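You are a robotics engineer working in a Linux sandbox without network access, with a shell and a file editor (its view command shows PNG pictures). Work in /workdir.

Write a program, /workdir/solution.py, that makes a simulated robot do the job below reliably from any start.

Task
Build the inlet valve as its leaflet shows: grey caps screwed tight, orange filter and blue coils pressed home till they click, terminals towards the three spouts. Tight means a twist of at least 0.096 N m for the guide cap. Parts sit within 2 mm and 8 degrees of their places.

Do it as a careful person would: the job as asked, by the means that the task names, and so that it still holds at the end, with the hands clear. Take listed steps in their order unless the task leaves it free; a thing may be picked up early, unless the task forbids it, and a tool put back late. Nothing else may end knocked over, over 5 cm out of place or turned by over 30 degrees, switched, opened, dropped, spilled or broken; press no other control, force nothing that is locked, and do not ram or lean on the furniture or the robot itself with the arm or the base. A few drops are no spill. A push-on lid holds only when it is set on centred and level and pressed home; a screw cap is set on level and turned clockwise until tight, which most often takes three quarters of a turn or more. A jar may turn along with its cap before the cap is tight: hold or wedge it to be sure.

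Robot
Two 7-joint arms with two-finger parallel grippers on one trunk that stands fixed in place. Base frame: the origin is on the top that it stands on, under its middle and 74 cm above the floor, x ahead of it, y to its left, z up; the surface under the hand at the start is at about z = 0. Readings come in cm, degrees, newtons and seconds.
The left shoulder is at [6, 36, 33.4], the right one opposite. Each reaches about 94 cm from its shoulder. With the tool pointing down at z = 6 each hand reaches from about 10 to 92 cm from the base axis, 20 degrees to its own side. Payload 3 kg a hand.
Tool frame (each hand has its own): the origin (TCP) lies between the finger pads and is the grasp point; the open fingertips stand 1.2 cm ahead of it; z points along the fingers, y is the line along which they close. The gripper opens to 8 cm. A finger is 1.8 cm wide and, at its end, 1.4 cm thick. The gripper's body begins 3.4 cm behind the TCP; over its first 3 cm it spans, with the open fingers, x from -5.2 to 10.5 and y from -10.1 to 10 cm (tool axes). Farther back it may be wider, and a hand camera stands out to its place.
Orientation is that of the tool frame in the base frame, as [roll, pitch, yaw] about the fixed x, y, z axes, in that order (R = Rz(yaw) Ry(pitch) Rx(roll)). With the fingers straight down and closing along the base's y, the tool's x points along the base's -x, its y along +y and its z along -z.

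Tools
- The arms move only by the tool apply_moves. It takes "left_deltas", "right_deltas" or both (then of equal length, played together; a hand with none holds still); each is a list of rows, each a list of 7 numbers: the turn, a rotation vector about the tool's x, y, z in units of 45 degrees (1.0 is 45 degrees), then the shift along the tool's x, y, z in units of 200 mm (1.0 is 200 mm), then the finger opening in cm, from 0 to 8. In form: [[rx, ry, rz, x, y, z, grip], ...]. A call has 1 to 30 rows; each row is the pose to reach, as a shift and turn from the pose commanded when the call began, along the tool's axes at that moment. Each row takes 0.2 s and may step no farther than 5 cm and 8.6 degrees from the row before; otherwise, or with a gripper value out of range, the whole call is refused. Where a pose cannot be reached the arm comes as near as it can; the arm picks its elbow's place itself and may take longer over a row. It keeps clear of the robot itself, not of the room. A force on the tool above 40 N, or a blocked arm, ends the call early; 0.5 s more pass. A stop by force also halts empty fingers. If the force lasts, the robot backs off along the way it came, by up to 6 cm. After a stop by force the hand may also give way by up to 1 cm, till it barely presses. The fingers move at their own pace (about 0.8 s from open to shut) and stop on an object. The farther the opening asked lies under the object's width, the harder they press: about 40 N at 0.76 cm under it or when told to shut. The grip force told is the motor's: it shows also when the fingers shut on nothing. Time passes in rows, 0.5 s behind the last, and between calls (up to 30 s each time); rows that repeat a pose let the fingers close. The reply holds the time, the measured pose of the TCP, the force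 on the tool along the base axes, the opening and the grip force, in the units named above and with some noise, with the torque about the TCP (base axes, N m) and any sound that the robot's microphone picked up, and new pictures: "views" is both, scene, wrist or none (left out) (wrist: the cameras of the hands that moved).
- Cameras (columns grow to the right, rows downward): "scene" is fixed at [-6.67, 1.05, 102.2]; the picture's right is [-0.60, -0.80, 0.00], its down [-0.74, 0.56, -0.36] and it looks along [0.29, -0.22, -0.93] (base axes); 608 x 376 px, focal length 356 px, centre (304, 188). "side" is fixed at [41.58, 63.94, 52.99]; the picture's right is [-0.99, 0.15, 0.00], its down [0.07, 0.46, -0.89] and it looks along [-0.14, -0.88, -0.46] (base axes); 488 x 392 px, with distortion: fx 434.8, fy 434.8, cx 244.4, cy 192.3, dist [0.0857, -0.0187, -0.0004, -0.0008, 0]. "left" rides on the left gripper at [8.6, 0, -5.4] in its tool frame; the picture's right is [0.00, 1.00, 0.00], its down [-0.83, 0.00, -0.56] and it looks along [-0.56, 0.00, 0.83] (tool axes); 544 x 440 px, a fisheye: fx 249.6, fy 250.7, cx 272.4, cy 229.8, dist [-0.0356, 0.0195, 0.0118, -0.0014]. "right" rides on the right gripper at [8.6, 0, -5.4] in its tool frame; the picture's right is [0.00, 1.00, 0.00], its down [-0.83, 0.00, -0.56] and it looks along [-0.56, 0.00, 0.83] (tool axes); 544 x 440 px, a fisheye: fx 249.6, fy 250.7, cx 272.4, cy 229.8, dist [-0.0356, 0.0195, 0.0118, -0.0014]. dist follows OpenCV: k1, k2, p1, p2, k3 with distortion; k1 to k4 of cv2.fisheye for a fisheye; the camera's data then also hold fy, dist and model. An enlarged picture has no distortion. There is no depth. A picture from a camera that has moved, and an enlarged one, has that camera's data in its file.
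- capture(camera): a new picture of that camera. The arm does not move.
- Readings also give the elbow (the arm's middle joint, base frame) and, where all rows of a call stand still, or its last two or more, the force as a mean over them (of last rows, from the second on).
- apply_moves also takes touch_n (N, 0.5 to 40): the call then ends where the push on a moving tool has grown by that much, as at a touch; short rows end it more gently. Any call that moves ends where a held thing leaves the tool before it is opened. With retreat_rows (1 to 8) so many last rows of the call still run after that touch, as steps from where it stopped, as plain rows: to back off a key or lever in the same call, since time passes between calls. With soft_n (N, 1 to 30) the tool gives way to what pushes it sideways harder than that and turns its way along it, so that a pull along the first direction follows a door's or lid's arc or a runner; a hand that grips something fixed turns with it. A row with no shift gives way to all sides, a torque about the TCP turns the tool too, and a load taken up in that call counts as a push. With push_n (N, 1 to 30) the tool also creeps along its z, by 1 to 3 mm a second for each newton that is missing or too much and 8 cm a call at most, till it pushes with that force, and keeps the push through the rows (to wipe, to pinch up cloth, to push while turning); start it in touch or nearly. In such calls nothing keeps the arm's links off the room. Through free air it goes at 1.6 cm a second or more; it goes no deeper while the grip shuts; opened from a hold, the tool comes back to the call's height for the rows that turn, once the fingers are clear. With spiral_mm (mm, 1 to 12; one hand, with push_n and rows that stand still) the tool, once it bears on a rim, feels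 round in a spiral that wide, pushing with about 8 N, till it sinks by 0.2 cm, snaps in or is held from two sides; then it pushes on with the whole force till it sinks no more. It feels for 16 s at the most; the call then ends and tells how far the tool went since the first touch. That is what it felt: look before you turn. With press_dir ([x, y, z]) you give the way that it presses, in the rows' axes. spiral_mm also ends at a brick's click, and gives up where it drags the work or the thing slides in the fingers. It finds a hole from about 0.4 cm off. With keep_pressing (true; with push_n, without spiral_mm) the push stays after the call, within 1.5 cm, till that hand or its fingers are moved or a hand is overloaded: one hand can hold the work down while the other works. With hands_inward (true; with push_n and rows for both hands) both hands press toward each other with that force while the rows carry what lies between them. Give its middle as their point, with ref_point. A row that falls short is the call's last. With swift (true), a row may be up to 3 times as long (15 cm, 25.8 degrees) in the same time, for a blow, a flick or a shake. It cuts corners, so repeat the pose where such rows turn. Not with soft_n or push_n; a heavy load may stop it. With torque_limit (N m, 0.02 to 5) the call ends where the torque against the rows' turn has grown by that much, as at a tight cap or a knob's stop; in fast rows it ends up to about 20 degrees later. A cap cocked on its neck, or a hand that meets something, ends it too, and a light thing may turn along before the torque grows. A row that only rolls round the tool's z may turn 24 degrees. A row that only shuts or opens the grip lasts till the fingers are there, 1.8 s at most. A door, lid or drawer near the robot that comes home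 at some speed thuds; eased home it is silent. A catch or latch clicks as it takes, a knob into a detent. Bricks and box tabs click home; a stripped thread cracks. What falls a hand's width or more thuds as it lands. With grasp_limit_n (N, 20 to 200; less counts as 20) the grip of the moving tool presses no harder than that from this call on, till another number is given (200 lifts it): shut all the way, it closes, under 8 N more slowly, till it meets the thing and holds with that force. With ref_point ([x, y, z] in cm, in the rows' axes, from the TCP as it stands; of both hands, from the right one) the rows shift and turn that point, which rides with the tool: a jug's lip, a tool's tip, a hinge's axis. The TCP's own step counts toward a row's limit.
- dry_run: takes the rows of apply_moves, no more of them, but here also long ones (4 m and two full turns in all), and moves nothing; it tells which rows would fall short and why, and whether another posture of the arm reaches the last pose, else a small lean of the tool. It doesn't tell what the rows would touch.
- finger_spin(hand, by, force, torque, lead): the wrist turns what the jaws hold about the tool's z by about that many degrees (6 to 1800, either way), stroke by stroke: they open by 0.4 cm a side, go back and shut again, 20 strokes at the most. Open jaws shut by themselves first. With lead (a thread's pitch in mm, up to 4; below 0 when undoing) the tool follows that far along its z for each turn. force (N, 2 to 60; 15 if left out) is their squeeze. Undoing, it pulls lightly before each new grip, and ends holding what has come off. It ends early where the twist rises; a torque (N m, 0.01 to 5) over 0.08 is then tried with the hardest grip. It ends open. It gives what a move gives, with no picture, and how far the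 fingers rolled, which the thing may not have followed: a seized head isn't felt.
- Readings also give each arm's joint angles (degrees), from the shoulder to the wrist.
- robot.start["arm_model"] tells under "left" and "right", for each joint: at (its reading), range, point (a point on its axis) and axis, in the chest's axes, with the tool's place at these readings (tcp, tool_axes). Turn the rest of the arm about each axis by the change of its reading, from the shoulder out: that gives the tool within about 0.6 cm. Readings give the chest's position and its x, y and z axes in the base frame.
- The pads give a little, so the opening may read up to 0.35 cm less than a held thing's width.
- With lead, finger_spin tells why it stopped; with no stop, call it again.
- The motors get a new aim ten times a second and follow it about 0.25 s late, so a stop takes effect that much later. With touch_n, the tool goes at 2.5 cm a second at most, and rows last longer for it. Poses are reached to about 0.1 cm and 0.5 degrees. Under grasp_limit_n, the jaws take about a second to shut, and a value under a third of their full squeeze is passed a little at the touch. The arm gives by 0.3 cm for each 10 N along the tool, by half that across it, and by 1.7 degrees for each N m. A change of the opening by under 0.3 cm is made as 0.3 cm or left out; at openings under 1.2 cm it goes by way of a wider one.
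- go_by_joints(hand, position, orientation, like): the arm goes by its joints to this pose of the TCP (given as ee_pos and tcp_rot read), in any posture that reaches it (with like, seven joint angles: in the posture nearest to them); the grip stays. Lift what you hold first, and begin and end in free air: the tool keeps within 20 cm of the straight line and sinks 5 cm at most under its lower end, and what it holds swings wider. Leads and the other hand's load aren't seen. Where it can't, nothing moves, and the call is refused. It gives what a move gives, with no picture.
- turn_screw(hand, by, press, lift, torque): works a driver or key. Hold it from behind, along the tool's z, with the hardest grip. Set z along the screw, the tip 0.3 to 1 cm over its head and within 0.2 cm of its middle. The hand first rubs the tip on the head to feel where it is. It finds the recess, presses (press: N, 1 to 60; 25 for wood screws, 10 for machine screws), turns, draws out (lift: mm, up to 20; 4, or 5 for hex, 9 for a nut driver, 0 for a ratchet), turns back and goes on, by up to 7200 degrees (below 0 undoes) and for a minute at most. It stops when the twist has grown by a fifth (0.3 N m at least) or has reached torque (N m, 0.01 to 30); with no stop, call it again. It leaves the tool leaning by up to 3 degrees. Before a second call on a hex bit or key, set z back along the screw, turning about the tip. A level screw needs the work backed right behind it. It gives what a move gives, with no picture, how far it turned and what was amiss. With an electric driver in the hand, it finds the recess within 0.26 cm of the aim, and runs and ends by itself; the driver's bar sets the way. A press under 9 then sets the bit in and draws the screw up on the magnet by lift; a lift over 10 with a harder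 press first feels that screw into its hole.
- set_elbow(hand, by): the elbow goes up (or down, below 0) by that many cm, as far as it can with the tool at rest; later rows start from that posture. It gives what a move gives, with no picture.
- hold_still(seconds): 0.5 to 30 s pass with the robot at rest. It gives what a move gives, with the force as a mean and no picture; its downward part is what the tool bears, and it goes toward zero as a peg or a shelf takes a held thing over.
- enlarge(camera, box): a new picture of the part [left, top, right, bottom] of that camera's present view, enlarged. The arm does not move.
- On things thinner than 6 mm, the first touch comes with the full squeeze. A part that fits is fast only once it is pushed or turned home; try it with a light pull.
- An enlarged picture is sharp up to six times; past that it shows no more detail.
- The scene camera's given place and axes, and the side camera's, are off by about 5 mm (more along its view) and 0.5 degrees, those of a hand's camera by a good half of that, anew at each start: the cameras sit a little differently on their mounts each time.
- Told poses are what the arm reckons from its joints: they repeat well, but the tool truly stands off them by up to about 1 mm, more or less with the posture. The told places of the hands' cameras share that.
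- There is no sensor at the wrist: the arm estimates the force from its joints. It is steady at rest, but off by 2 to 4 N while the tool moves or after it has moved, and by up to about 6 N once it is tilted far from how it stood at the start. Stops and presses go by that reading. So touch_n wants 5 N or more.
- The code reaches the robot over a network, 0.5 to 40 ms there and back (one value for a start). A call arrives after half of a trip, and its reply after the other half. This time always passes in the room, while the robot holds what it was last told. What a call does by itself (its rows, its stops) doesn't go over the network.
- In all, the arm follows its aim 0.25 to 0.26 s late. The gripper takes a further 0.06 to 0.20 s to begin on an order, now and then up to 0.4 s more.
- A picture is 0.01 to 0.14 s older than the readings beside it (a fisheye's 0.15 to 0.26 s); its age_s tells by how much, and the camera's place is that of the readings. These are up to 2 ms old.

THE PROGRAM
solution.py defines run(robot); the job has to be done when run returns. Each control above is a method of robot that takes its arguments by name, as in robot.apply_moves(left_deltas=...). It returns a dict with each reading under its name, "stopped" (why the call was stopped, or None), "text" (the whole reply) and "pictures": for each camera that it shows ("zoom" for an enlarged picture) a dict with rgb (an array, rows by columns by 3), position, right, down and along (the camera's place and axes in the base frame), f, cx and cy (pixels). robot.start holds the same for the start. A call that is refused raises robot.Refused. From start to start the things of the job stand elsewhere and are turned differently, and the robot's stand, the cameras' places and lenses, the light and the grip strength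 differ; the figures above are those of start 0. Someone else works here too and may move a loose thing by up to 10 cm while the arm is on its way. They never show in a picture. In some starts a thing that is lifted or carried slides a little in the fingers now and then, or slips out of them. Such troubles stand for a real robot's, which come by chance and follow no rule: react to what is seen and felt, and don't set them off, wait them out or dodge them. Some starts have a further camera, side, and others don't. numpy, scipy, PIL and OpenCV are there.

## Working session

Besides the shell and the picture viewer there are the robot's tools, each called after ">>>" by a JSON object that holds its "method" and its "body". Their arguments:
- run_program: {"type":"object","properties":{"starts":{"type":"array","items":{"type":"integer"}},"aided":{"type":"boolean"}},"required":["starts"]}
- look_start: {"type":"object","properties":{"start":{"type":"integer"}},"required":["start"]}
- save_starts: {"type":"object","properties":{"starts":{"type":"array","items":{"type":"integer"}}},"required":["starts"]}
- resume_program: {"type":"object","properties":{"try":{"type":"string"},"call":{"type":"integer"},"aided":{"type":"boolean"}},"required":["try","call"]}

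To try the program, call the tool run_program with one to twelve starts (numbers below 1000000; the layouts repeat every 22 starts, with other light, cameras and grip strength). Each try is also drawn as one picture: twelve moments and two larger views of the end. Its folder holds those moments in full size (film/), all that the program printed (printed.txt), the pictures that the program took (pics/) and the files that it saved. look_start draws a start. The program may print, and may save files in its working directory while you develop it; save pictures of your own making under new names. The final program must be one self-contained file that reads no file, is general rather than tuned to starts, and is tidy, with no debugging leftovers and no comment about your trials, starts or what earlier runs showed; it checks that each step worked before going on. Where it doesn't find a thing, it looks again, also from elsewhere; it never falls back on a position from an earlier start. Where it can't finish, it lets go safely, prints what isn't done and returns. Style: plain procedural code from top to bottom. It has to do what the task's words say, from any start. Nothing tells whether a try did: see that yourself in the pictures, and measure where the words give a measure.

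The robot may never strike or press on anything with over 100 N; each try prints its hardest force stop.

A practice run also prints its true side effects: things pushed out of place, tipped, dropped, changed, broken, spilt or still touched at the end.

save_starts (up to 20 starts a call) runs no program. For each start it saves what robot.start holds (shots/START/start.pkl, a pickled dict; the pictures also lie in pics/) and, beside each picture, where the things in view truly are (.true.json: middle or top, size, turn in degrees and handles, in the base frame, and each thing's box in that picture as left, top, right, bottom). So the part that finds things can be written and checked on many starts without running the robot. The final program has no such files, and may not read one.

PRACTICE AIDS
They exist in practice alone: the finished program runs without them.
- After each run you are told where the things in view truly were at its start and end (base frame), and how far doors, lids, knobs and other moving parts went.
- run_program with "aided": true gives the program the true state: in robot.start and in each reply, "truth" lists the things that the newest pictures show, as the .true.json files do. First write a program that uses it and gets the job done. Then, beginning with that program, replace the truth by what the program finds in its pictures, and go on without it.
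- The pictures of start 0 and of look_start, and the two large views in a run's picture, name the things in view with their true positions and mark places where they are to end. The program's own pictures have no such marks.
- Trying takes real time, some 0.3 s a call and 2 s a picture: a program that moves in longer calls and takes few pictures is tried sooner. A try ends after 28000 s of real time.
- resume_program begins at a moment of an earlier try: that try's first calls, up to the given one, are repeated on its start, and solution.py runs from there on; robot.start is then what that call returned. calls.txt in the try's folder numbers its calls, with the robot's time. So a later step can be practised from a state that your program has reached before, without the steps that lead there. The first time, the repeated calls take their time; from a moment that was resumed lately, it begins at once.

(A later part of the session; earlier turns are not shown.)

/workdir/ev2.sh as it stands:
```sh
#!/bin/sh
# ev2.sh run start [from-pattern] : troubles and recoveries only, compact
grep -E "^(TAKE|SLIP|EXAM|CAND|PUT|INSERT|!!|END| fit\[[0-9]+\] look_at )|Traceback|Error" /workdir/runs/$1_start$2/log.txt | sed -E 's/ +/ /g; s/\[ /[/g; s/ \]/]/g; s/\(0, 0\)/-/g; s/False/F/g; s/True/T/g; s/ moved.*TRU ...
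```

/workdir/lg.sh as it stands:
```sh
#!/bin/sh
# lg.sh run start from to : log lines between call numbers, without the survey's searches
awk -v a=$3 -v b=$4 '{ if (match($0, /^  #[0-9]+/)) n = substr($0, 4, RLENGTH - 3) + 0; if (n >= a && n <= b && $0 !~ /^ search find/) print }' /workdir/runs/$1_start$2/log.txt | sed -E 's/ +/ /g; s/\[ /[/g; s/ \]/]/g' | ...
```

```bash
cd /workdir; ./lg.sh 038 4 357 368 200 | cut -c1-200; for s in 8 15; do echo == $s; ./ev2.sh 038 $s | awk '/SLIP/{p=1} p' | grep -v -E "^INSERT|fits T| t0\.0 TRUE|slip$" | head -60; done
```

```text
 #358 569s ap l n1 [30.95 -18.14 13.97] q[99 28 -35 117 28 41 106] F[1.6, 1.4, -0.3] op 1.68 0.1
 #359 570s go l dq 2 [35.03 -17.09 29.84] q[76 12 -18 109 15 60 82] F[-0.3, 1.0, -1.0] op 1.68 0.0
 #360 571s go l dq 6 [37.86 -13.59 39.5] q[73 4 -19 105 10 70 69] F[0.4, 1.4, -1.8] op 1.68 0.1
 #361 572s go l dq 1 [39.8 -8.01 49.14] q[56 -4 -5 101 4 78 57] F[-0.7, 0.9, -0.5] op 1.68 0.0
 #362 575s go l dq 2 [33.62 -2.15 14.06] q[-17 20 68 141 -34 36 -13] F[0.7, 1.7, 0.7] op 1.68 0.1
 fit[57] look_at plunger share 0.71 at [33.64 -1.74 1.31] tilt 90.0 moved [-0.06 -0.04 -0.] [-0. 0. -1.36] TRUE [33.6, -1.7, 1.5] tilt 90 yaw -179.0
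 fit[58] look_at plunger share 0.68 at [33.64 -1.76 1.29] tilt 89.2 moved [0. -0.02 -0.02] [-0.77 0.07 0.11] TRUE [33.6, -1.7, 1.5] tilt 90 yaw -179.0
 #365 577s ap l n1 [33.64 -2.14 14.05] q[-17 20 68 141 -33 36 -13] F[0.8, 1.7, 0.7] op 1.68 0.1
 #366 578s ap l n1 [33.71 -2.34 13.95] q[-17 21 68 141 -34 36 -14] F[-0.5, 1.2, 0.2] op 1.68 0.2
 #367 582s ap l n9 {'touch_n': 8} [33.64 -2.23 5.34] q[2 32 46 138 -52 29 -1] F[-0.8, 0.6, 0.5] op 1.68 0.0
 #368 584s ap l n3 {'touch_n': 8} [33.6 -2.26 2.5] q[5 36 41 136 -56 27 1] F[0.9, 0.0, -0.7] op 1.68 0.1 stopped in row 3 (left hand): the force on the tool passed its limit at 40 N (the readings are 
!! the left hand was stopped in row 3 (left hand): the force on the tool passed its limit at 40 N (the readings are from after the stop); the commanded pose is now the measured one
== 8
SLIP dia [37.77 -33.72 10.6]
CAND[0] dia 6 0.95[36.9 -35.1] 0.68[36.8 -35.] 0.44[46.3 -54.5] 0.44[44.1 -54.1] 0.41[40.6 -33.] 0.34[23.7 -54.5] [[36.9 -35.2 1.7]]
EXAM[1] dia n14 share 0.81 at [36.92 -35.02 1.5] t177 T TRUE [36.9 -35.2 1.7] t180 yaw -162.0 2s
TAKE dia right at [23.14 -31.84 0.6] hold 0 0 (- - F) lean 10 fits F cost 7.7 open 2.8 #191
PUT dia at [21. -68. 0.] lean 10 t0 cost 5.6 goal z 1.85 #204
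SLIP dia [23.08 -31.87 7.7]
CAND[2] dia 9 0.96[23. -31.7] 0.91[30.6 -43.8] 0.91[30.7 -43.6] 0.91[30.7 -43.7] 0.60[36.6 -43.8] 0.57[30.7 -43.8] [[23.1 -31.9 0.7]]
EXAM[3] dia n7 share 0.89 at [23. -31.9 0.6] t0 None TRUE [23.1 -31.9 0.7] t0 yaw -50.0 2s
TAKE dia left at [23. -31.9 0.6] hold 0 0 (- - F) lean 10 fits F cost 4.6 open 2.8 #236
PUT dia at [43. -24. 0.] lean 10 t2 cost 5.9 goal z 2.25 #250
TAKE dia right at [36.92 -35.02 1.5] hold 1 0 (- - F) lean -0 fits F cost 18.7 open 3.4 #303
 fit[40] dia share 0.85 at [36.84 -35.02 1.5] t176.9 TRUE [36.9 -35.2 1.7] t180 yaw -162.0
 fit[41] dia share 0.90 at [36.81 -35.04 1.5] t179.4 TRUE [36.9 -35.2 1.7] t180 yaw -162.0
PUT dia at [45. -66. 0.] lean -35 t144 cost 22.9 goal z 1.78 #316
TAKE dia right at [44.43 -65.96 0.8] hold 1 0 ((0 0.65) - F) lean 20 fits F cost 13.9 open 4.0 #326
 fit[44] dia share 0.79 at [44.59 -65.66 0.8] t121.7 TRUE [44.6 -65.8 0.9] t123 yaw -174.0
SLIP dia [44.58 -65.7 2.7]
CAND[4] dia 3 0.91[44.6 -65.7] 0.44[14. -57.9] 0.35[44.1 -45.4] [[44.7 -65.7 0.9]]
EXAM[5] dia n7 share 0.69 at [44.74 -65.58 0.8] t132 None TRUE [44.7 -65.7 0.9] t123 yaw -173.0 2s
TAKE dia right at [44.74 -65.58 0.8] hold 1 0 (- - F) lean -0 fits F cost 12.9 open 4.0 #355
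 fit[45] dia share 0.79 at [44.27 -65.48 0.6] t178.8 TRUE [44.7 -65.7 0.9] t123 yaw -173.0
TAKE dia right at [44.27 -65.48 0.6] hold 1 0 (- - F) lean 30 fits F cost 15.6 open 4.0 #360
 fit[46] dia share 0.89 at [44.65 -65.56 0.7] t122.3 TRUE [44.7 -65.7 0.9] t123 yaw -173.0
TAKE dia right at [44.65 -65.56 0.7] hold 1 0 (- - F) lean -0 fits F cost 13.7 open 4.0 #364
 fit[47] dia share 0.84 at [44.64 -65.56 0.8] t124.7 TRUE [44.7 -65.7 0.9] t123 yaw -173.0
PUT dia at [23. -64. 0.] lean -5 t120 cost 19.0 goal z 1.68 #377
TAKE dia right at [22.98 -64.04 0.8] hold 1 0 (- - T) lean 20 fits F cost 13.9 open 4.0 #387
 fit[50] dia share 0.81 at [22.7 -63.79 0.7] t120.1 TRUE [22.8 -63.9 0.9] t123 yaw 21.0
PUT dia at [19. 4. 0.] lean -50 t50 cost 14.0 goal z 1.69 #400
 fit[58] plu share 0.89 at [33.58 -20.91 1.9] t0.1 TRUE [33.7 -21.0 1.9] t0 yaw 90.0
 fit[59] plu share 0.89 at [33.58 -20.91 1.9] t0.1 TRUE [33.7 -21.0 1.9] t0 yaw 90.0
 fit[65] plu share 0.80 at [29.42 -20.81 1.9] t0.1 TRUE [29.5 -21.0 1.9] t0 yaw 90.0
SLIP plu [56.91 -33.96 57.2]
CAND[6] plu 20 0.79[44.9 -44.2] 0.73[45.3 -55.1] 0.73[45.2 -55.] 0.71[45.2 -37.8] 0.66[36.8 -43.7] 0.65[36.8 -43.7] [[45.3 -37.8 0.4]]
EXAM[7] plu n28 share 0.40 at [44.3 -43.72 2.5] t90 T TRUE [45.3 -37.8 0.4] t90 yaw 174.0 7s
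EXAM[8] plu n35 share 0.49 at [44.67 -54.04 1.5] t85 T TRUE [45.3 -37.8 0.4] t90 yaw 174.0 9s
EXAM[9] plu n7 share 0.71 at [45.25 -37.71 0.4] t86 None TRUE [45.3 -37.8 0.4] t90 yaw 174.0 2s
 fit[68] plu share 0.91 at [25.22 -20.88 1.9] t0.1 TRUE [25.3 -21.0 1.9] t0 yaw 90.0
 fit[69] plu share 0.91 at [25.22 -20.88 1.9] t0.1 TRUE [25.3 -21.0 1.9] t0 yaw 90.0
TAKE plu right at [45.25 -37.71 0.4] hold 0 -40 ((1 0.65) (-1 0) F) lean -20 fits F cost 26.8 open 8.0 #571
 fit[75] plu share 0.53 at [45.19 -37.67 0.2] t87.1 TRUE [45.3 -37.8 0.4] t90 yaw 174.0
PUT plu at [21. -68. 0.] lean -15 t91 cost 17.8 goal z 1.57 #584
TAKE plu right at [21. -68.04 0.3] hold 0 30 ((0 -0.65) - F) lean 30 fits F cost 9.0 open 3.7 #594
 fit[78] plu share 0.09 at [18.73 -67.96 0.3] t90.2 TRUE [30.9 -43.5 5.2] t0 yaw -88.0
!! a plu is no longer where it was
CAND[10] plu 11 0.82[34.1 -62.4] 0.71[45.5 -53.6] 0.66[13.8 -58.5] 0.66[13.7 -58.4] 0.63[45.9 -51.4] 0.61[19.9 -63.2] [[44.0 -37.6 0.4]
EXAM[11] plu n28 share 0.42 at [33.96 -62.37 2.5] t91 T TRUE [30.9 -43.5 5.2] t0 yaw -88.0 5s
EXAM[12] plu n34 share 0.47 at [44.6 -54. 2.8] t87 T TRUE [44.0 -37.6 0.4] t90 yaw -166.0 5s
EXAM[13] plu n40 share 0.48 at [14.71 -58.44 2.6] t68 T TRUE [30.9 -43.5 5.2] t0 yaw -88.0 6s
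CAND[14] plu 21 0.80[44.8 -44.2] 0.72[45.3 -55.] 0.71[45.2 -55.] 0.70[43.8 -37.4] 0.65[22.9 -53.] 0.65[36.8 -43.7] [[44.0 -37.6 0.4]]
EXAM[15] plu n28 share 0.67 at [44.35 -43.94 0.1] t92 T TRUE [44.0 -37.6 0.4] t90 yaw -166.0 4s
TAKE coil right at [44.94 -52.3 1.4] hold 1 0 (- - F) lean -0 fits F cost 7.4 open 4.9 #643
SLIP coil [45.03 -52.17 1.4]
PUT coil at [45. -60. 0.] lean -0 t0 cost 4.1 goal z 3.14 #656
TAKE cap right at [42.34 -35.02 1.3] hold 1 0 (- - F) lean -0 fits F cost 15.7 open 4.6 #666
 fit[81] cap share 0.12 at [42.39 -36.69 1.3] t109.7 TRUE [24.5 -52.0 1.8] t95 yaw 34.0
!! a cap is no longer where it was
CAND[16] cap 7 0.77[30.9 -38.1] 0.73[30.8 -48.9] 0.71[30.9 -43.5] 0.43[33.1 -49.2] 0.41[33.2 -38.8] 0.39[33. -44.6] [[19.2 -65.4 1.3]]
EXAM[17] cap n55 share 0.49 at [30.9 -38.11 4.8] t0 T TRUE [24.5 -52.0 1.8] t95 yaw 34.0 31s
EXAM[18] cap n45 share 0.41 at [30.88 -48.57 4.4] t7 T TRUE [24.5 -52.0 1.8] t95 yaw 34.0 25s
== 15
SLIP dia [43.83 -24.29 12.8]
CAND[0] dia 7 0.71[44.3 -22.] 0.59[36.7 -44.] 0.59[36.7 -44.] 0.53[15.8 -53.] 0.51[14.7 -53.] 0.41[44.8 -46.8] [[44.4 -22.0 0.9]]
EXAM[1] dia n7 share 0.80 at [44.29 -21.99 0.8] t124 None TRUE [44.4 -22.0 0.9] t123 yaw -140.0 1s
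SLIP dia [20.21 -14.09 2.6]
CAND[2] dia 5 0.96[20. -13.9] 0.96[20. -13.9] 0.41[44.1 1.7] 0.37[43.6 1.8] 0.27[42.3 -30.5] [[20.2 -14.0 0.7]]
EXAM[3] dia n7 share 0.88 at [20.18 -13.99 0.6] t0 None TRUE [20.2 -14.0 0.7] t0 yaw -168.0 2s
TAKE dia right at [44.29 -21.99 0.8] hold 1 0 (- - F) lean -40 fits F cost 12.7 open 4.0 #305
 fit[39] dia share 0.89 at [44.35 -22.09 0.7] t122.2 TRUE [44.4 -22.0 0.9] t123 yaw -140.0
PUT dia at [49. -22. 0.] lean 30 t52 cost 10.1 goal z 1.80 #319
SLIP dia [49.01 -21.99 3.2]
!! the dia has left the fingers
CAND[4] dia 5 0.93[47.6 -21.2] 0.43[49.9 2.6] 0.43[44. 1.6] 0.40[43.6 1.8] 0.30[42.4 -30.6] [[47.8 -21.3 0.7]]
EXAM[5] dia n7 share 0.87 at [47.93 -21.2 0.6] t0 None TRUE [47.8 -21.3 0.7] t0 yaw -176.0 2s
SLIP plu [45.5 -39.42 15.]
CAND[6] plu 19 0.80[44.3 -48.2] 0.80[44.3 -48.2] 0.79[35.7 -38.6] 0.78[44.6 -31.1] 0.77[44.7 -31.1] 0.74[35.6 -38.7] [[35.7 -38.6 1.4]]
EXAM[7] plu n35 share 0.46 at [43.17 -47.68 2.7] t90 T TRUE [35.7 -38.6 1.4] t90 yaw -90.0 7s
EXAM[8] plu n14 share 0.69 at [35.64 -38.61 1.3] t91 T TRUE [35.7 -38.6 1.4] t90 yaw -90.0 3s
SLIP plu [25.21 -21.03 7.9]
EXAM[9] plu n1 share 0.21 at [25.29 -21.08 1.5] t8 T TRUE [26.5 -21.0 1.5] t89 yaw -90.0 1s
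CAND[10] plu 9 0.76[26.4 -21.2] 0.73[29.3 -20.6] 0.72[29.3 -20.6] 0.62[33.4 -20.6] 0.61[27. -21.1] 0.53[43.1 2.7] [[26.5 -21.0 1.5]]
EXAM[11] plu n14 share 0.54 at [26.54 -21.07 1.0] t101 T TRUE [26.5 -21.0 1.5] t89 yaw -90.0 2s
EXAM[12] plu n14 share 0.54 at [29.64 -21.3 1.1] t165 T TRUE [26.5 -21.0 1.5] t89 yaw -90.0 3s
EXAM[13] plu n14 share 0.29 at [33.75 -20.97 1.6] t0 None TRUE [26.5 -21.0 1.5] t89 yaw -90.0 2s
CAND[14] plu 21 0.80[44.3 -48.2] 0.79[44.3 -48.2] 0.79[35.7 -38.7] 0.78[35.6 -38.7] 0.77[44.6 -31.1] 0.77[44.6 -31.1] [[26.5 -21.0 1.5]
EXAM[15] plu n35 share 0.41 at [43.16 -47.7 2.6] t90 T TRUE [35.7 -38.6 1.4] t90 yaw -90.0 6s
EXAM[16] plu n21 share 0.66 at [35.59 -38.62 1.3] t83 T TRUE [35.7 -38.6 1.4] t90 yaw -90.0 6s
EXAM[17] plu n34 share 0.42 at [43.89 -31.49 2.9] t95 T TRUE [35.7 -38.6 1.4] t90 yaw -90.0 8s
CAND[18] plu 1 0.40[46.8 26.4] [[26.5 -21.0 1.5]]
CAND[19] plu 11 0.77[21.7 -69.2] 0.76[22. -68.9] 0.70[44.5 -46.8] 0.65[34.3 -62.] 0.60[31.3 -47.8] 0.58[31. -48.2] [[26.5 -21.0 1.5]]
EXAM[20] plu n28 share 0.54 at [21.99 -68.86 2.8] t90 T TRUE [31.0 -43.5 5.2] t0 yaw -75.0 8s
EXAM[21] plu n34 share 0.40 at [43.71 -47.52 2.7] t91 T TRUE [35.7 -38.6 1.4] t90 yaw -90.0 8s
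EXAM[22] plu n26 share 0.49 at [34.15 -62.07 2.0] t98 T TRUE [31.0 -43.5 5.2] t0 yaw -75.0 7s
EXAM[23] plu n1 share 0.26 at [29.53 -20.93 1.9] t0 T TRUE [26.5 -21.0 1.5] t89 yaw -90.0 2s
EXAM[24] plu n1 share 0.27 at [33.75 -20.93 1.9] t0 T TRUE [26.5 -21.0 1.5] t89 yaw -90.0 0s
EXAM[25] plu n1 share 0.21 at [30.94 -38.2 5.0] t0 T TRUE [31.0 -43.5 5.2] t0 yaw -75.0 2s
EXAM[26] plu n1 share 0.17 at [30.99 -48.85 4.9] t5 T TRUE [31.0 -43.5 5.2] t0 yaw -75.0 2s
CAND[27] plu 57 0.78[45.1 -32.1] 0.74[54.2 -32.3] 0.73[32.9 -4.8] 0.72[24.8 -4.8] 0.72[24.8 -4.8] 0.72[28.8 -4.7] [[26.5 -21.0 1.5]]
EXAM[28] plu n7 share 0.47 at [53.98 -32.27 0.4] t86 None TRUE [35.7 -38.6 1.4] t90 yaw -90.0 3s
EXAM[29] plu n7 share 0.39 at [32.6 -4.5 1.9] t124 T TRUE [26.5 -21.0 1.5] t89 yaw -90.0 2s
EXAM[30] plu n7 share 0.40 at [25.04 -4.92 0.9] t120 None TRUE [26.5 -21.0 1.5] t89 yaw -90.0 2s
CAND[31] plu 41 0.73[44.7 -47.5] 0.72[42.7 -47.8] 0.70[33.7 -61.2] 0.70[45.1 -57.2] 0.70[50.7 -57.7] 0.69[-2.8 -43.4] [[26.5 -21.0 1.5]
EXAM[32] plu n29 share 0.51 at [42.42 -47.62 1.1] t172 T TRUE [35.7 -38.6 1.4] t90 yaw -90.0 6s
EXAM[33] plu n17 share 0.36 at [33.4 -61.12 2.2] t5 T TRUE [31.0 -43.5 5.2] t0 yaw -75.0 3s
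EXAM[34] plu n37 share 0.45 at [43.7 -56.72 1.8] t169 T TRUE [31.0 -43.5 5.2] t0 yaw -75.0 7s
CAND[35] plu 42 0.81[44.2 -31.7] 0.78[32.6 -9.6] 0.73[35.1 -20.9] 0.72[24.8 -9.5] 0.71[35.1 -20.9] 0.70[23.5 -20.9] [[26.5 -21.0 1.5]]
EXAM[36] plu n7 share 0.35 at [33.21 -9.61 0.3] t94 None TRUE [26.5 -21.0 1.5] t89 yaw -90.0 2s
EXAM[37] plu n14 share 0.34 at [35.15 -20.96 1.3] t81 T TRUE [26.5 -21.0 1.5] t89 yaw -90.0 3s
EXAM[38] plu n7 share 0.28 at [24.82 -9.6 0.3] t89 None TRUE [26.5 -21.0 1.5] t89 yaw -90.0 2s
CAND[39] plu 83 0.81[32.8 -4.7] 0.76[32.8 11.2] 0.76[32.7 11.3] 0.76[33.2 10.2] 0.75[28.8 -5.2] 0.75[32. 12.9] [[26.5 -21.0 1.5]]
EXAM[40] plu n7 share 0.32 at [32.7 11.19 0.3] t91 None TRUE [26.5 -21.0 1.5] t89 yaw -90.0 1s
EXAM[41] plu n7 share 0.31 at [29. -4.92 0.8] t72 None TRUE [26.5 -21.0 1.5] t89 yaw -90.0 1s
EXAM[42] plu n7 share 0.32 at [32.02 12.7 0.5] t101 None TRUE [26.5 -21.0 1.5] t89 yaw -90.0 1s
CAND[43] plu 79 0.75[31.2 17.3] 0.75[48.8 9.3] 0.75[29.6 6.1] 0.75[32.8 11.3] 0.74[29.7 6.1] 0.74[32. 13.4] [[26.5 -21.0 1.5]]
EXAM[44] plu n7 share 0.25 at [31.49 17.61 1.0] t123 None TRUE [26.5 -21.0 1.5] t89 yaw -90.0 1s
EXAM[45] plu n7 share 0.43 at [48.55 9.59 0.9] t68 None TRUE [26.5 -21.0 1.5] t89 yaw -90.0 1s
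EXAM[46] plu n7 share 0.29 at [29.39 5.86 1.6] t175 None TRUE [26.5 -21.0 1.5] t89 yaw -90.0 2s
TAKE plu right at [35.64 -38.61 1.3] hold 0 0 ((0 -0.65) - T) lean 35 fits F cost 13.7 open 1.3 #740
 fit[60] plu share 0.70 at [35.55 -38.6 1.3] t90.6 TRUE [35.7 -38.6 1.4] t90 yaw -90.0
 fit[61] plu share 0.71 at [35.66 -38.6 1.3] t89.2 TRUE [35.7 -38.6 1.4] t90 yaw -90.0
PUT plu at [45. -22. 0.] lean -50 t4 cost 6.5 goal z 2.34 #753
```

```bash
cd /workdir; for s in 11 12 14; do echo == $s; ./ev2.sh 038 $s 125 | grep -v -E "^INSERT|fits T| t0\.[0-9] TRUE|^CAND|^END" | sed -E 's/ fits F//; s/ hold / h/; s/ share / /; s/ goal z.*#/ #/; s/ yaw / y/; s/ at \[/ [/' | awk '!/^EXAM/ || $4>0.5' | head -64; done
```

```text
== 11
TAKE coil left [17.72 -33.81 1.4] h0 20 (- (0 -20) F) lean -50 cost 19.8 open 4.5 #72
TAKE coil left [17.67 -33.9 1.4] h1 40 ((1 0) (0 -20) F) lean 35 cost 22.7 open 6.7 #83
!! the left hand was stopped in row 2 (left hand): slip
TAKE dia right [23.44 -38.95 0.6] h0 0 (- - F) lean 10 cost 9.5 open 2.8 #105
PUT dia [45. 0. 0.] lean 10 t0 cost 6.1 #119
TAKE coil left [18.41 -25.62 1.4] h1 0 (- - F) lean -0 cost 12.7 open 4.9 #139
PUT coil [33. -8. 0.] lean -0 t0 cost 5.0 #156
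TAKE filter left [46.84 -26.88 1.4] h2 0 (- - F) lean 20 cost 4.6 open 4.0 #166
SLIP filter [46.94 -26.89 3.3]
!! the left hand was stopped: slip
EXAM[2] filter n7 0.73 [48.85 -27.55 1.1] t79 None TRUE [48.9 -27.6 1.2] t81 y-117.0 2s
TAKE filter right [48.85 -27.55 1.1] h2 20 (- - T) lean 25 cost 22.8 open 4.9 #193
 fit[24] filter 0.75 [48.86 -27.59 1.1] t79.6 TRUE [48.9 -27.6 1.2] t81 y-117.0
PUT filter [25. -8. 0.] lean 25 t83 cost 19.9 #205
TAKE filter left [25.02 -7.88 1.1] h0 0 ((0 0.65) - F) lean 10 cost 5.7 open 2.0 #219
 fit[27] filter 0.75 [24.88 -7.77 1.1] t80.4 TRUE [24.9 -7.9 1.2] t81 y155.0
TAKE filter left [24.88 -7.77 1.1] h2 0 (- - F) lean 20 cost 4.9 open 4.0 #229
 fit[28] filter 0.41 [25.12 -7.08 0.9] t123.9 TRUE [24.9 -7.9 1.2] t81 y155.0
TAKE filter left [25.12 -7.08 0.9] h2 0 (- - F) lean -10 cost 23.2 open 4.0 #233
 fit[29] filter 0.72 [24.92 -7.81 1.0] t81.0 TRUE [24.9 -7.9 1.2] t81 y155.0
TAKE filter left [24.92 -7.81 1.0] h1 0 ((0 0.65) - F) lean 10 cost 5.1 open 3.1 #237
 fit[30] filter 0.33 [25.05 -7.27 1.0] t128.3 TRUE [24.9 -7.9 1.2] t81 y155.0
!! a filter is no longer where it was
EXAM[4] filter n7 0.73 [24.9 -7.84 1.2] t81 None TRUE [24.9 -7.9 1.2] t81 y155.0 2s
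TAKE filter left [24.9 -7.84 1.2] h2 0 (- - F) lean 10 cost 6.5 open 4.0 #258
 fit[31] filter 0.80 [24.94 -7.77 1.0] t80.8 TRUE [24.9 -7.9 1.2] t81 y155.0
PUT filter [13. -16. 0.] lean -50 t20 cost 13.8 #273
!! the fingers did not close on the dia
SLIP dia [39.62 -4.87 12.6]
!! the left arm was stopped: slip
EXAM[6] dia n7 0.84 [39.56 -4.77 0.6] t0 None TRUE [39.6 -4.9 0.7] t0 y25.0 2s
!! a dia is no longer where it was
EXAM[8] dia n7 0.93 [44.28 -7.92 0.6] t0 None TRUE [44.3 -8.0 0.7] t0 y-133.0 3s
SLIP plu [30.97 -18.25 7.2]
!! the left hand was stopped: slip
EXAM[9] plu n1 0.63 [30.87 -18.02 5.3] t6 T TRUE [31.0 -18.3 5.2] t0 y-5.0 0s
 fit[71] plu 0.60 [30.83 -18.16 5.3] t6.4 TRUE [31.0 -18.3 5.2] t0 y-5.0
 fit[72] plu 0.71 [30.8 -18.23 5.3] t6.0 TRUE [31.0 -18.3 5.2] t0 y-5.0
TAKE cap right [53.01 -45.43 1.3] h0 30 (- - F) lean 30 cost 14.9 open 4.1 #586
 fit[85] cap 0.55 [52.97 -45.47 1.3] t112.4 TRUE [53.0 -45.5 1.3] t111 y153.0
!! the right hand was stopped in row 2 (right hand): the force on the tool changed by as much as was asked; the commanded pos
TAKE cap right [52.97 -45.47 1.3] h0 30 (- - F) lean -40 cost 16.8 open 4.1 #607
 fit[86] cap 0.17 [53.61 -43.72 1.3] t111.8 TRUE [52.7 -41.9 1.3] t111 y41.0
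!! a cap is no longer where it was
EXAM[11] cap n53 0.69 [31.01 -28.7 2.3] t0 T TRUE [43.9 -19.8 1.3] t111 y-99.0 21s
TAKE cap left [43.9 -19.66 1.3] h2 0 (- - F) lean -0 cost 15.9 open 3.7 #630
 fit[87] cap 0.52 [43.96 -19.78 1.3] t108.9 TRUE [43.9 -19.8 1.3] t111 y-99.0
PUT cap [43. -6. 0.] lean 0 t90 cost 17.7 #647
TAKE cap left [42.83 -6.5 1.3] h0 -15 (- - F) lean 20 cost 9.2 open 3.4 #657
 fit[90] cap 0.62 [43.16 -5.36 1.4] t112.6 TRUE [43.2 -5.4 1.3] t111 y-142.0
TAKE cap left [43.16 -5.36 1.4] h0 -15 (- - F) lean -40 cost 12.1 open 3.4 #661
 fit[91] cap 0.53 [43.21 -5.35 1.3] t108.7 TRUE [43.2 -5.4 1.3] t111 y-142.0
PUT cap [43. -6. 0.] lean 35 t34 cost 8.1 #676
!! Not done: cap cap coil coil coil
== 12
SLIP filter [21.9 -19.65 12.3]
!! the left hand was stopped: slip
EXAM[1] filter n7 0.85 [21.73 -19.82 1.4] t0 None TRUE [21.9 -19.8 1.4] t0 y-18.0 4s
SLIP dia [15.76 5.57 2.6]
!! the left hand was stopped: slip
EXAM[3] dia n7 0.80 [15.74 5.54 0.6] t0 None TRUE [15.9 5.6 0.7] t0 y-126.0 2s
TAKE dia left [15.63 -24.58 0.6] h0 0 (- - F) lean 20 cost 5.1 open 2.8 #234
!! the fingers did not close on the dia
TAKE dia left [15.71 -24.54 0.6] h0 0 (- - F) lean 20 cost 4.9 open 2.8 #246
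 fit[33] dia 0.00 [13.93 -24.3 0.8] t121.0 TRUE [14.9 -19.0 0.7] t0 y-74.0
!! a dia is no longer where it was
EXAM[5] dia n7 0.85 [14.79 -19.02 0.6] t0 None TRUE [14.9 -19.0 0.7] t0 y-74.0 2s
SLIP plu [29.31 -1.07 13.0]
!! the left arm was stopped: slip
EXAM[6] plu n1 0.81 [29.38 -1.19 2.0] t0 T TRUE [29.5 -1.0 1.9] t0 y97.0 0s
SLIP plu [30.83 -18.46 6.6]
!! the plu does not go in
!! the plu does not go in
PUT plu [43. -6. 0.] lean 0 t1 cost 3.4 #390
TAKE cap left [19.88 -13.31 1.3] h0 0 (- - F) lean -0 cost 10.3 open 2.8 #465
 fit[72] cap 0.62 [20.08 -13.27 1.4] t111.7 TRUE [20.1 -13.2 1.3] t111 y-149.0
PUT cap [45. 2. 0.] lean -65 t43 cost 11.2 #479
!! Not done: cap cap coil coil coil
== 14
TAKE coil left [16.55 -25.83 1.4] h0 30 (- - F) lean -50 cost 11.5 open 6.2 #86
PUT coil [43. -6. 0.] lean -40 t10 cost 5.6 #109
TAKE coil right [19.23 -55.02 1.4] h1 10 ((1 0.65) - F) lean 15 cost 22.8 open 5.4 #120
!! the fingers did not close on the coil
TAKE coil right [19.17 -55.04 1.4] h1 10 ((1 0.65) (-1 0) F) lean 15 cost 31.0 open 8.0 #143
!! the right hand does not get to where it should
!! the right hand does not get to where it should
!! the right hand does not get to where it should
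!! the right hand does not get to where it should
TAKE coil right [19.17 -55.04 1.4] h1 20 ((1 0.65) (0 20) F) lean 25 cost 20.5 open 5.9 #155
TAKE coil right [27.86 -48.91 1.4] h0 0 (- - F) lean 20 cost 6.8 open 4.8 #160
PUT coil [43. 4. 0.] lean 15 t5 cost 5.7 #173
TAKE coil right [19.75 -56.48 1.4] h1 -10 ((1 0) (0 20) F) lean 30 cost 20.9 open 6.1 #186
PUT coil [29. -8. 0.] lean 25 t3 cost 7.7 #200
SLIP dia [30.85 -28.64 12.6]
!! the left hand was stopped: slip
EXAM[0] dia n1 0.83 [30.97 -28.71 3.9] t0 T TRUE [31.0 -28.7 3.8] t0 y-72.0 1s
SLIP plu [30.89 -23.46 6.6]
!! the plu does not go in
!! the plu does not go in
PUT plu [17. -10. 0.] lean -0 t1 cost 3.1 #399
SLIP plu [29.15 -22.03 12.9]
!! the left hand was stopped: slip
EXAM[2] plu n14 0.74 [26.05 -26.81 1.2] t86 T TRUE [26.2 -26.8 1.3] t89 y149.0 4s
TAKE plu left [26.05 -26.81 1.2] h0 0 ((0 0.65) - T) lean -0 cost 19.0 open 1.7 #498
 fit[78] plu 0.64 [26.1 -26.83 1.2] t85.8 TRUE [26.2 -26.8 1.3] t89 y149.0
 fit[79] plu 0.62 [26.09 -26.84 1.2] t85.4 TRUE [26.2 -26.8 1.3] t89 y149.0
PUT plu [17. -10. 0.] lean 5 t90 cost 15.5 #512
TAKE plu left [16.99 -10.04 0.3] h0 0 ((0 -0.65) - F) lean 30 cost 8.7 open 2.3 #522
 fit[82] plu 0.62 [16.88 -10.02 0.3] t87.6 TRUE [17.0 -10.0 0.3] t90 y120.0
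TAKE plu left [16.88 -10.02 0.3] h0 0 (- - F) lean -0 cost 20.9 open 2.3 #526
 fit[84] plu 0.63 [16.97 -10.02 0.2] t89.1 TRUE [17.0 -10.0 0.3] t90 y120.0
TAKE plu left [16.97 -10.02 0.2] h0 0 ((0 0.65) - F) lean -10 cost 24.4 open 2.3 #535
 fit[85] plu 0.52 [16.92 -9.93 0.3] t91.3 TRUE [17.0 -10.0 0.3] t90 y120.0
PUT plu [17. -10. 0.] lean -15 t96 cost 16.5 #550
TAKE plu left [16.99 -10.11 0.3] h0 0 (- - F) lean -0 cost 33.1 open 2.3 #560
!! a plu is no longer where it was
EXAM[6] plu n7 0.54 [17.11 -10.15 0.3] t88 None TRUE [17.1 -10.0 0.3] t90 y120.0 2s
EXAM[9] plu n34 0.51 [42.85 -5.45 2.6] t87 T TRUE [31.0 -18.2 5.2] t0 y64.0 6s
EXAM[26] plu n7 0.61 [51.82 -35.37 1.1] t129 None TRUE [31.0 -23.5 5.2] t0 y85.0 3s
TAKE cap right [46.13 -41.43 1.3] h2 0 (- - F) lean -0 cost 16.8 open 3.7 #744
 fit[89] cap 0.60 [46.15 -41.38 1.2] t108.9 TRUE [46.1 -41.4 1.3] t111 y-73.0
PUT cap [45. -28. 0.] lean -0 t90 cost 21.1 #757
!! Not done: plu cap cap cap coil coil coil
```

```bash
cd /workdir; cat > ev3.sh <<'EOF'
#!/bin/sh
cd /workdir; r=$1; shift; for s in "$@"; do echo == $s; ./ev2.sh $r $s 125 | grep -v -E "^INSERT|fits T| t0\.[0-9] TRUE|^CAND|^END|stopped: slip" | sed -E 's/ fits F//; s/ hold / h/; s/ share / /; s/ goal z.*#/ #/; s/ yaw / y/; s/ at \[/ [/; s/the fingers did not close on the/NOCLOSE/; s/is no longer where it was/GONE/; s/was stopped in row . \(.* hand\): the force on the tool changed.*/TOUCH/; s/ \(- - F\)//; s/ open [0-9.]+//' | awk '!/^EXAM/ || $4>0.5' | head -${N:-40}; done
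EOF
chmod +x ev3.sh; N=30 ./ev3.sh 038 18 19 0 3; N=24 ./ev3.sh 038 20 21
```

```text
== 18
TAKE coil left [20.44 -27.25 1.4] h0 0 lean 10 cost 2.8 #81
PUT coil [43. -6. 0.] lean 10 t0 cost 4.0 #104
TAKE filter left [51.57 0.74 1.4] h2 0 lean -20 cost 3.5 #115
PUT filter [15. -10. 0.] lean -20 t0 cost 5.9 #131
!! the left hand was stopped in row 1 (left hand): slip
EXAM[1] filter n7 0.83 [16.97 -9.97 1.2] t80 None TRUE [17.0 -10.0 1.2] t81 y89.0 3s
TAKE filter left [16.97 -9.97 1.2] h2 0 lean 20 cost 5.4 #149
 fit[20] filter 0.80 [16.86 -9.96 1.0] t80.4 TRUE [17.0 -10.0 1.2] t81 y89.0
PUT filter [15. -6. 0.] lean -40 t20 cost 7.9 #162
!! the left arm was stopped (left hand): slip
EXAM[5] filter n7 0.87 [22.35 2.92 1.2] t81 None TRUE [22.3 2.9 1.2] t81 y135.0 2s
TAKE filter left [22.35 2.92 1.2] h0 0 ((0 0.65) - T) lean -0 cost 10.0 #190
 fit[22] filter 0.29 [22.21 2.24 1.0] t128.2 TRUE [22.3 2.9 1.2] t81 y135.0
!! a filter GONE
EXAM[7] filter n7 0.84 [22.35 2.92 1.2] t81 None TRUE [22.3 2.9 1.2] t81 y135.0 2s
TAKE filter left [22.35 2.92 1.2] h2 0 lean -10 cost 12.6 #207
 fit[23] filter 0.85 [22.34 2.89 1.0] t81.3 TRUE [22.3 2.9 1.2] t81 y135.0
PUT filter [51. 6. 0.] lean -5 t86 cost 17.0 #221
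TAKE filter left [50.99 6.11 1.1] h0 0 ((0 0.65) - F) lean -0 cost 5.3 #231
 fit[26] filter 0.86 [50.95 6.03 1.0] t80.8 TRUE [51.0 5.9 1.2] t81 y-39.0
PUT filter [15. -10. 0.] lean -65 t18 cost 12.3 #244
SLIP plu [30.98 -18.22 7.2]
EXAM[8] plu n1 0.80 [30.98 -18.24 5.0] t0 T TRUE [31.0 -18.3 5.2] t0 y94.0 0s
TAKE cap left [44.39 -44.14 1.3] h1 0 lean -30 cost 17.9 #486
 fit[76] cap 0.70 [44.46 -44.18 1.3] t108.2 TRUE [44.4 -44.2 1.3] t111 y-57.0
PUT cap [17. -10. 0.] lean -30 t111 cost 18.5 #499
TAKE cap left [17.06 -10.08 1.3] h0 0 lean -0 cost 9.0 #510
 fit[79] cap 0.67 [16.74 -10.21 1.4] t112.2 TRUE [16.8 -10.2 1.3] t111 y-145.0
PUT cap [17. -10. 0.] lean -65 t44 cost 12.1 #522
!! Not done: cap cap coil coil coil
== 19
TAKE coil right [22.73 -52.35 1.4] h0 30 ((1 0.65) - F) lean 20 cost 15.3 #77
!! NOCLOSE coil
TAKE coil right [22.65 -52.34 1.4] h0 40 (- (-1 0) F) lean 15 cost 15.3 #111
TAKE coil right [22.47 -53.89 1.4] h1 0 ((1 0) (0 20) F) lean 20 cost 14.2 #116
PUT coil [29. -8. 0.] lean 10 t10 cost 8.4 #130
TAKE cap right [34.86 -56.76 1.3] h1 30 ((1 0.65) - F) lean 35 cost 23.7 #147
 fit[20] cap 0.46 [34.7 -56.75 1.2] t112.0 TRUE [34.6 -56.8 1.3] t111 y-133.0
PUT cap [21. -8. 0.] lean 20 t127 cost 23.8 #160
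SLIP dia [27.74 -23.41 12.7]
EXAM[1] dia n25 0.69 [27.15 -19.59 2.4] t56 T TRUE [27.2 -19.5 2.3] t58 y160.0 6s
TAKE dia left [42.61 6.41 0.6] h0 0 lean 10 cost 3.3 #272
PUT dia [61. 44. 0.] lean 10 t0 cost 7.7 #286
TAKE dia left [27.15 -19.59 2.4] h0 0 ((0 0.65) - F) lean -0 cost 7.9 #324
 fit[44] dia 0.84 [27.14 -19.58 2.4] t55.6 TRUE [27.2 -19.5 2.3] t58 y160.0
 fit[45] dia 0.88 [27.15 -19.55 2.3] t58.2 TRUE [27.2 -19.5 2.3] t58 y160.0
PUT dia [61. 44. 0.] lean -40 t18 cost 11.3 #337
!! there is no way to take a plu
EXAM[5] plu n35 0.60 [45.35 -26.99 1.1] t179 T TRUE [33.7 -1.0 1.9] t0 y90.0 10s
TAKE plu left [45.35 -26.99 1.1] h0 0 (- (1 0) F) lean 15 cost 20.3 #418
 fit[53] plu 0.58 [45.37 -26.97 1.1] t179.4 TRUE [33.7 -1.0 1.9] t0 y90.0
 fit[54] plu 0.58 [45.37 -26.97 1.1] t179.5 TRUE [33.7 -1.0 1.9] t0 y90.0
!! NOCLOSE plu
EXAM[19] plu n39 0.54 [35.43 -6.73 0.3] t92 T TRUE [33.7 -1.0 1.9] t0 y90.0 10s
TAKE plu left [35.43 -6.73 0.3] h0 -20 (- (1 0) F) lean -0 cost 16.1 #648
 fit[55] plu 0.60 [35.86 -6.99 0.3] t92.5 TRUE [33.7 -1.0 1.9] t0 y90.0
 fit[56] plu 0.61 [35.89 -6.94 0.3] t91.5 TRUE [33.7 -1.0 1.9] t0 y90.0
!! Not done: plu plu plu cap cap cap coil coil coil
== 0
TAKE coil left [12.44 -25.23 1.4] h1 0 ((1 0.65) (-1 0) F) lean 25 cost 11.4 #84
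PUT coil [39. 6. 0.] lean 20 t5 cost 5.3 #112
!! the left arm was stopped (left hand): slip
TAKE coil right [20.12 -39.74 1.4] h1 0 ((1 0.65) (-1 0) F) lean 15 cost 17.3 #130
PUT coil [37. 0. 0.] lean 10 t5 cost 5.5 #158
TAKE filter right [31.79 12.96 1.4] h2 0 lean -30 cost 5.2 #176
PUT filter [37. 10. 0.] lean -20 t10 cost 7.4 #188
SLIP dia [20.94 10.53 2.5]
EXAM[3] dia n7 0.87 [21.02 10.48 0.6] t0 None TRUE [20.9 10.5 0.7] t0 y134.0 2s
TAKE cap left [37. -27.06 1.3] h0 0 lean -0 cost 8.5 #428
 fit[65] cap 0.52 [37.12 -27.1 1.3] t111.5 TRUE [36.9 -27.1 1.3] t111 y175.0
SLIP cap [37.15 -27.02 3.2]
EXAM[6] cap n53 0.59 [26.02 -23.48 2.6] t6 T TRUE [36.8 -27.1 1.3] t111 y-169.0 18s
TAKE cap left [29.88 -36.91 1.3] h0 0 lean -0 cost 21.7 #470
 fit[66] cap 0.56 [29.88 -36.82 1.3] t113.7 TRUE [29.8 -36.8 1.3] t111 y-108.0
PUT cap [37. 10. 0.] lean -65 t44 cost 15.0 #486
!! Not done: cap cap coil coil coil
== 3
TAKE dia left [18.64 -32.75 0.6] h0 0 ((1 0.65) (-1 0) F) lean 25 cost 12.6 #86
PUT dia [15. -8. 0.] lean 25 t0 cost 6.8 #107
SLIP dia [30.99 -33.44 5.4]
EXAM[0] dia n1 0.89 [30.96 -33.45 3.8] t0 T TRUE [31.0 -33.5 3.8] t0 y-169.0 1s
SLIP dia [29.14 -21.48 12.6]
EXAM[2] dia n27 0.86 [28.76 -24.02 1.8] t122 T TRUE [28.8 -24.0 1.9] t123 y-62.0 6s
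!! there is no way to take a dia
EXAM[4] dia n49 0.92 [30.99 -28.19 3.0] t174 T TRUE [31.0 -28.3 3.8] t0 y56.0 8s
TAKE dia left [30.99 -28.19 3.0] h1 0 (- - T) lean -0 cost 16.3 #288
 fit[41] dia 0.85 [30.96 -28.17 3.0] t173.6 TRUE [31.0 -28.3 3.8] t0 y56.0
 fit[42] dia 0.93 [30.95 -28.14 3.1] t179.4 TRUE [31.0 -28.3 3.8] t0 y56.0
!! NOCLOSE dia
TAKE dia left [30.95 -28.14 3.1] h1 0 (- - T) lean 10 cost 17.0 #299
 fit[43] dia 0.96 [30.92 -28.14 3.1] t179.4 TRUE [31.0 -28.3 3.8] t0 y56.0
 fit[44] dia 0.96 [30.93 -28.15 3.0] t179.4 TRUE [31.0 -28.3 3.8] t0 y56.0
!! the left hand was stopped in row 2 (left hand): slip
EXAM[6] dia n49 0.78 [30.97 -28.21 3.9] t0 T TRUE [31.0 -28.3 3.8] t0 y56.0 14s
EXAM[7] dia n44 0.86 [30.93 -33.41 3.8] t0 T TRUE [31.0 -33.5 3.8] t0 y128.0 12s
EXAM[8] dia n34 0.85 [28.77 -23.99 1.9] t123 T TRUE [28.8 -24.0 1.9] t123 y-62.0 12s
!! there is no way to take a dia
EXAM[10] dia n46 0.91 [30.95 -33.41 3.7] t0 T TRUE [31.0 -33.5 3.8] t0 y128.0 13s
EXAM[11] dia n49 0.84 [30.96 -28.23 3.8] t0 T TRUE [31.0 -28.3 3.8] t0 y56.0 14s
EXAM[12] dia n33 0.76 [28.77 -23.98 1.8] t125 T TRUE [28.8 -24.0 1.9] t123 y-62.0 11s
!! there is no way to take a dia
!! Not done: dia plu plu plu cap cap cap coil coil coil
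== 20
TAKE coil left [15.93 -24.66 1.4] h0 40 lean 20 cost 8.9 #73
PUT coil [53. 0. 0.] lean 20 t0 cost 4.3 #94
TAKE cap right [19.08 -47.59 1.3] h1 0 ((-1 0) (0 20) F) lean 15 cost 24.3 #105
 fit[18] cap 0.66 [19.16 -47.54 1.4] t112.5 TRUE [19.2 -47.7 1.3] t111 y93.0
PUT cap [43. 4. 0.] lean 15 t112 cost 16.8 #131
!! NOCLOSE filter
!! a filter GONE
EXAM[1] filter n7 0.93 [48.77 -7.15 1.4] t0 None TRUE [48.8 -7.2 1.4] t0 y60.0 2s
SLIP dia [37.81 -23.47 12.6]
EXAM[3] dia n7 0.93 [49.53 -23.12 1.1] t31 None TRUE [49.6 -23.2 1.1] t31 y-154.0 2s
TAKE dia left [49.53 -23.12 1.1] h0 10 ((1 0.65) - F) lean 30 cost 9.2 #303
 fit[41] dia 0.87 [50.16 -23.18 0.6] t124.3 TRUE [49.6 -23.2 1.1] t31 y-154.0
TAKE cap left [42.55 -25.36 1.3] h0 0 lean -0 cost 10.9 #307
 fit[42] cap 0.50 [42.8 -24.8 1.3] t112.1 TRUE [42.8 -24.9 1.3] t111 y33.0
PUT cap [19. -10. 0.] lean 0 t112 cost 15.6 #320
!! there is no way to take a dia
EXAM[5] dia n49 0.79 [30.96 -23.46 3.8] t0 T TRUE [31.0 -23.5 3.8] t0 y-63.0 9s
EXAM[6] dia n43 0.87 [30.91 -18.24 3.1] t174 T TRUE [31.0 -18.3 3.8] t0 y163.0 8s
TAKE dia left [30.91 -18.24 3.1] h1 0 (- - T) lean -0 cost 16.1 #355
 fit[45] dia 0.67 [30.87 -18.19 3.1] t174.1 TRUE [31.0 -18.3 3.8] t0 y163.0
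 fit[46] dia 0.92 [30.89 -18.19 3.0] t179.4 TRUE [31.0 -18.3 3.8] t0 y163.0
!! NOCLOSE dia
TAKE dia left [30.89 -18.19 3.0] h1 0 (- - T) lean 10 cost 17.6 #366
 fit[47] dia 0.92 [31. -18.3 3.0] t179.4 TRUE [31.0 -18.3 3.8] t0 y163.0
== 21
TAKE coil left [20.13 -34.43 1.4] h0 0 lean 30 cost 5.4 #80
PUT coil [37. 0. 0.] lean 25 t5 cost 5.8 #103
TAKE coil left [25.89 -33.59 1.4] h0 -15 lean 20 cost 7.3 #114
PUT coil [35. 8. 0.] lean 20 t0 cost 7.0 #130
TAKE cap left [20.72 -41.74 1.3] h1 -40 lean 30 cost 25.1 #141
 fit[21] cap 0.50 [20.68 -41.77 1.3] t111.4 TRUE [21.0 -41.6 1.3] t111 y-112.0
!! NOCLOSE cap
TAKE cap left [20.68 -41.77 1.3] h2 0 (- (0 -20) F) lean 10 cost 26.5 #152
 fit[22] cap 0.18 [18.55 -42.46 1.3] t107.1 TRUE [14.9 -41.2 1.3] t111 y48.0
!! a cap GONE
!! NOCLOSE filter
!! a filter GONE
EXAM[2] filter n7 0.87 [37.74 -32.67 1.4] t0 None TRUE [37.8 -32.7 1.4] t0 y-110.0 2s
SLIP dia [25.89 -18.43 12.6]
EXAM[5] dia n56 0.93 [31.59 -18.47 3.9] t176 T TRUE [23.7 -17.0 2.2] t86 y-135.0 11s
TAKE dia left [31.59 -18.47 3.9] h1 0 lean -0 cost 15.2 #281
 fit[33] dia 0.81 [31.61 -18.48 3.9] t175.9 TRUE [23.7 -17.0 2.2] t86 y-135.0
 fit[34] dia 0.78 [31.5 -18.45 3.8] t178.1 TRUE [23.7 -17.0 2.2] t86 y-135.0
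!! the left hand TOUCH
TAKE dia left [31.52 -18.39 3.8] h1 0 lean 10 cost 14.6 #295
 fit[35] dia 0.83 [31.49 -18.41 3.8] t177.9 TRUE [23.7 -17.0 2.2] t86 y-135.0
 fit[36] dia 0.81 [31.47 -18.4 3.8] t178.9 TRUE [23.7 -17.0 2.2] t86 y-135.0
!! the left hand TOUCH
TAKE dia left [31.53 -18.34 3.8] h1 0 lean 20 cost 15.2 #308
```

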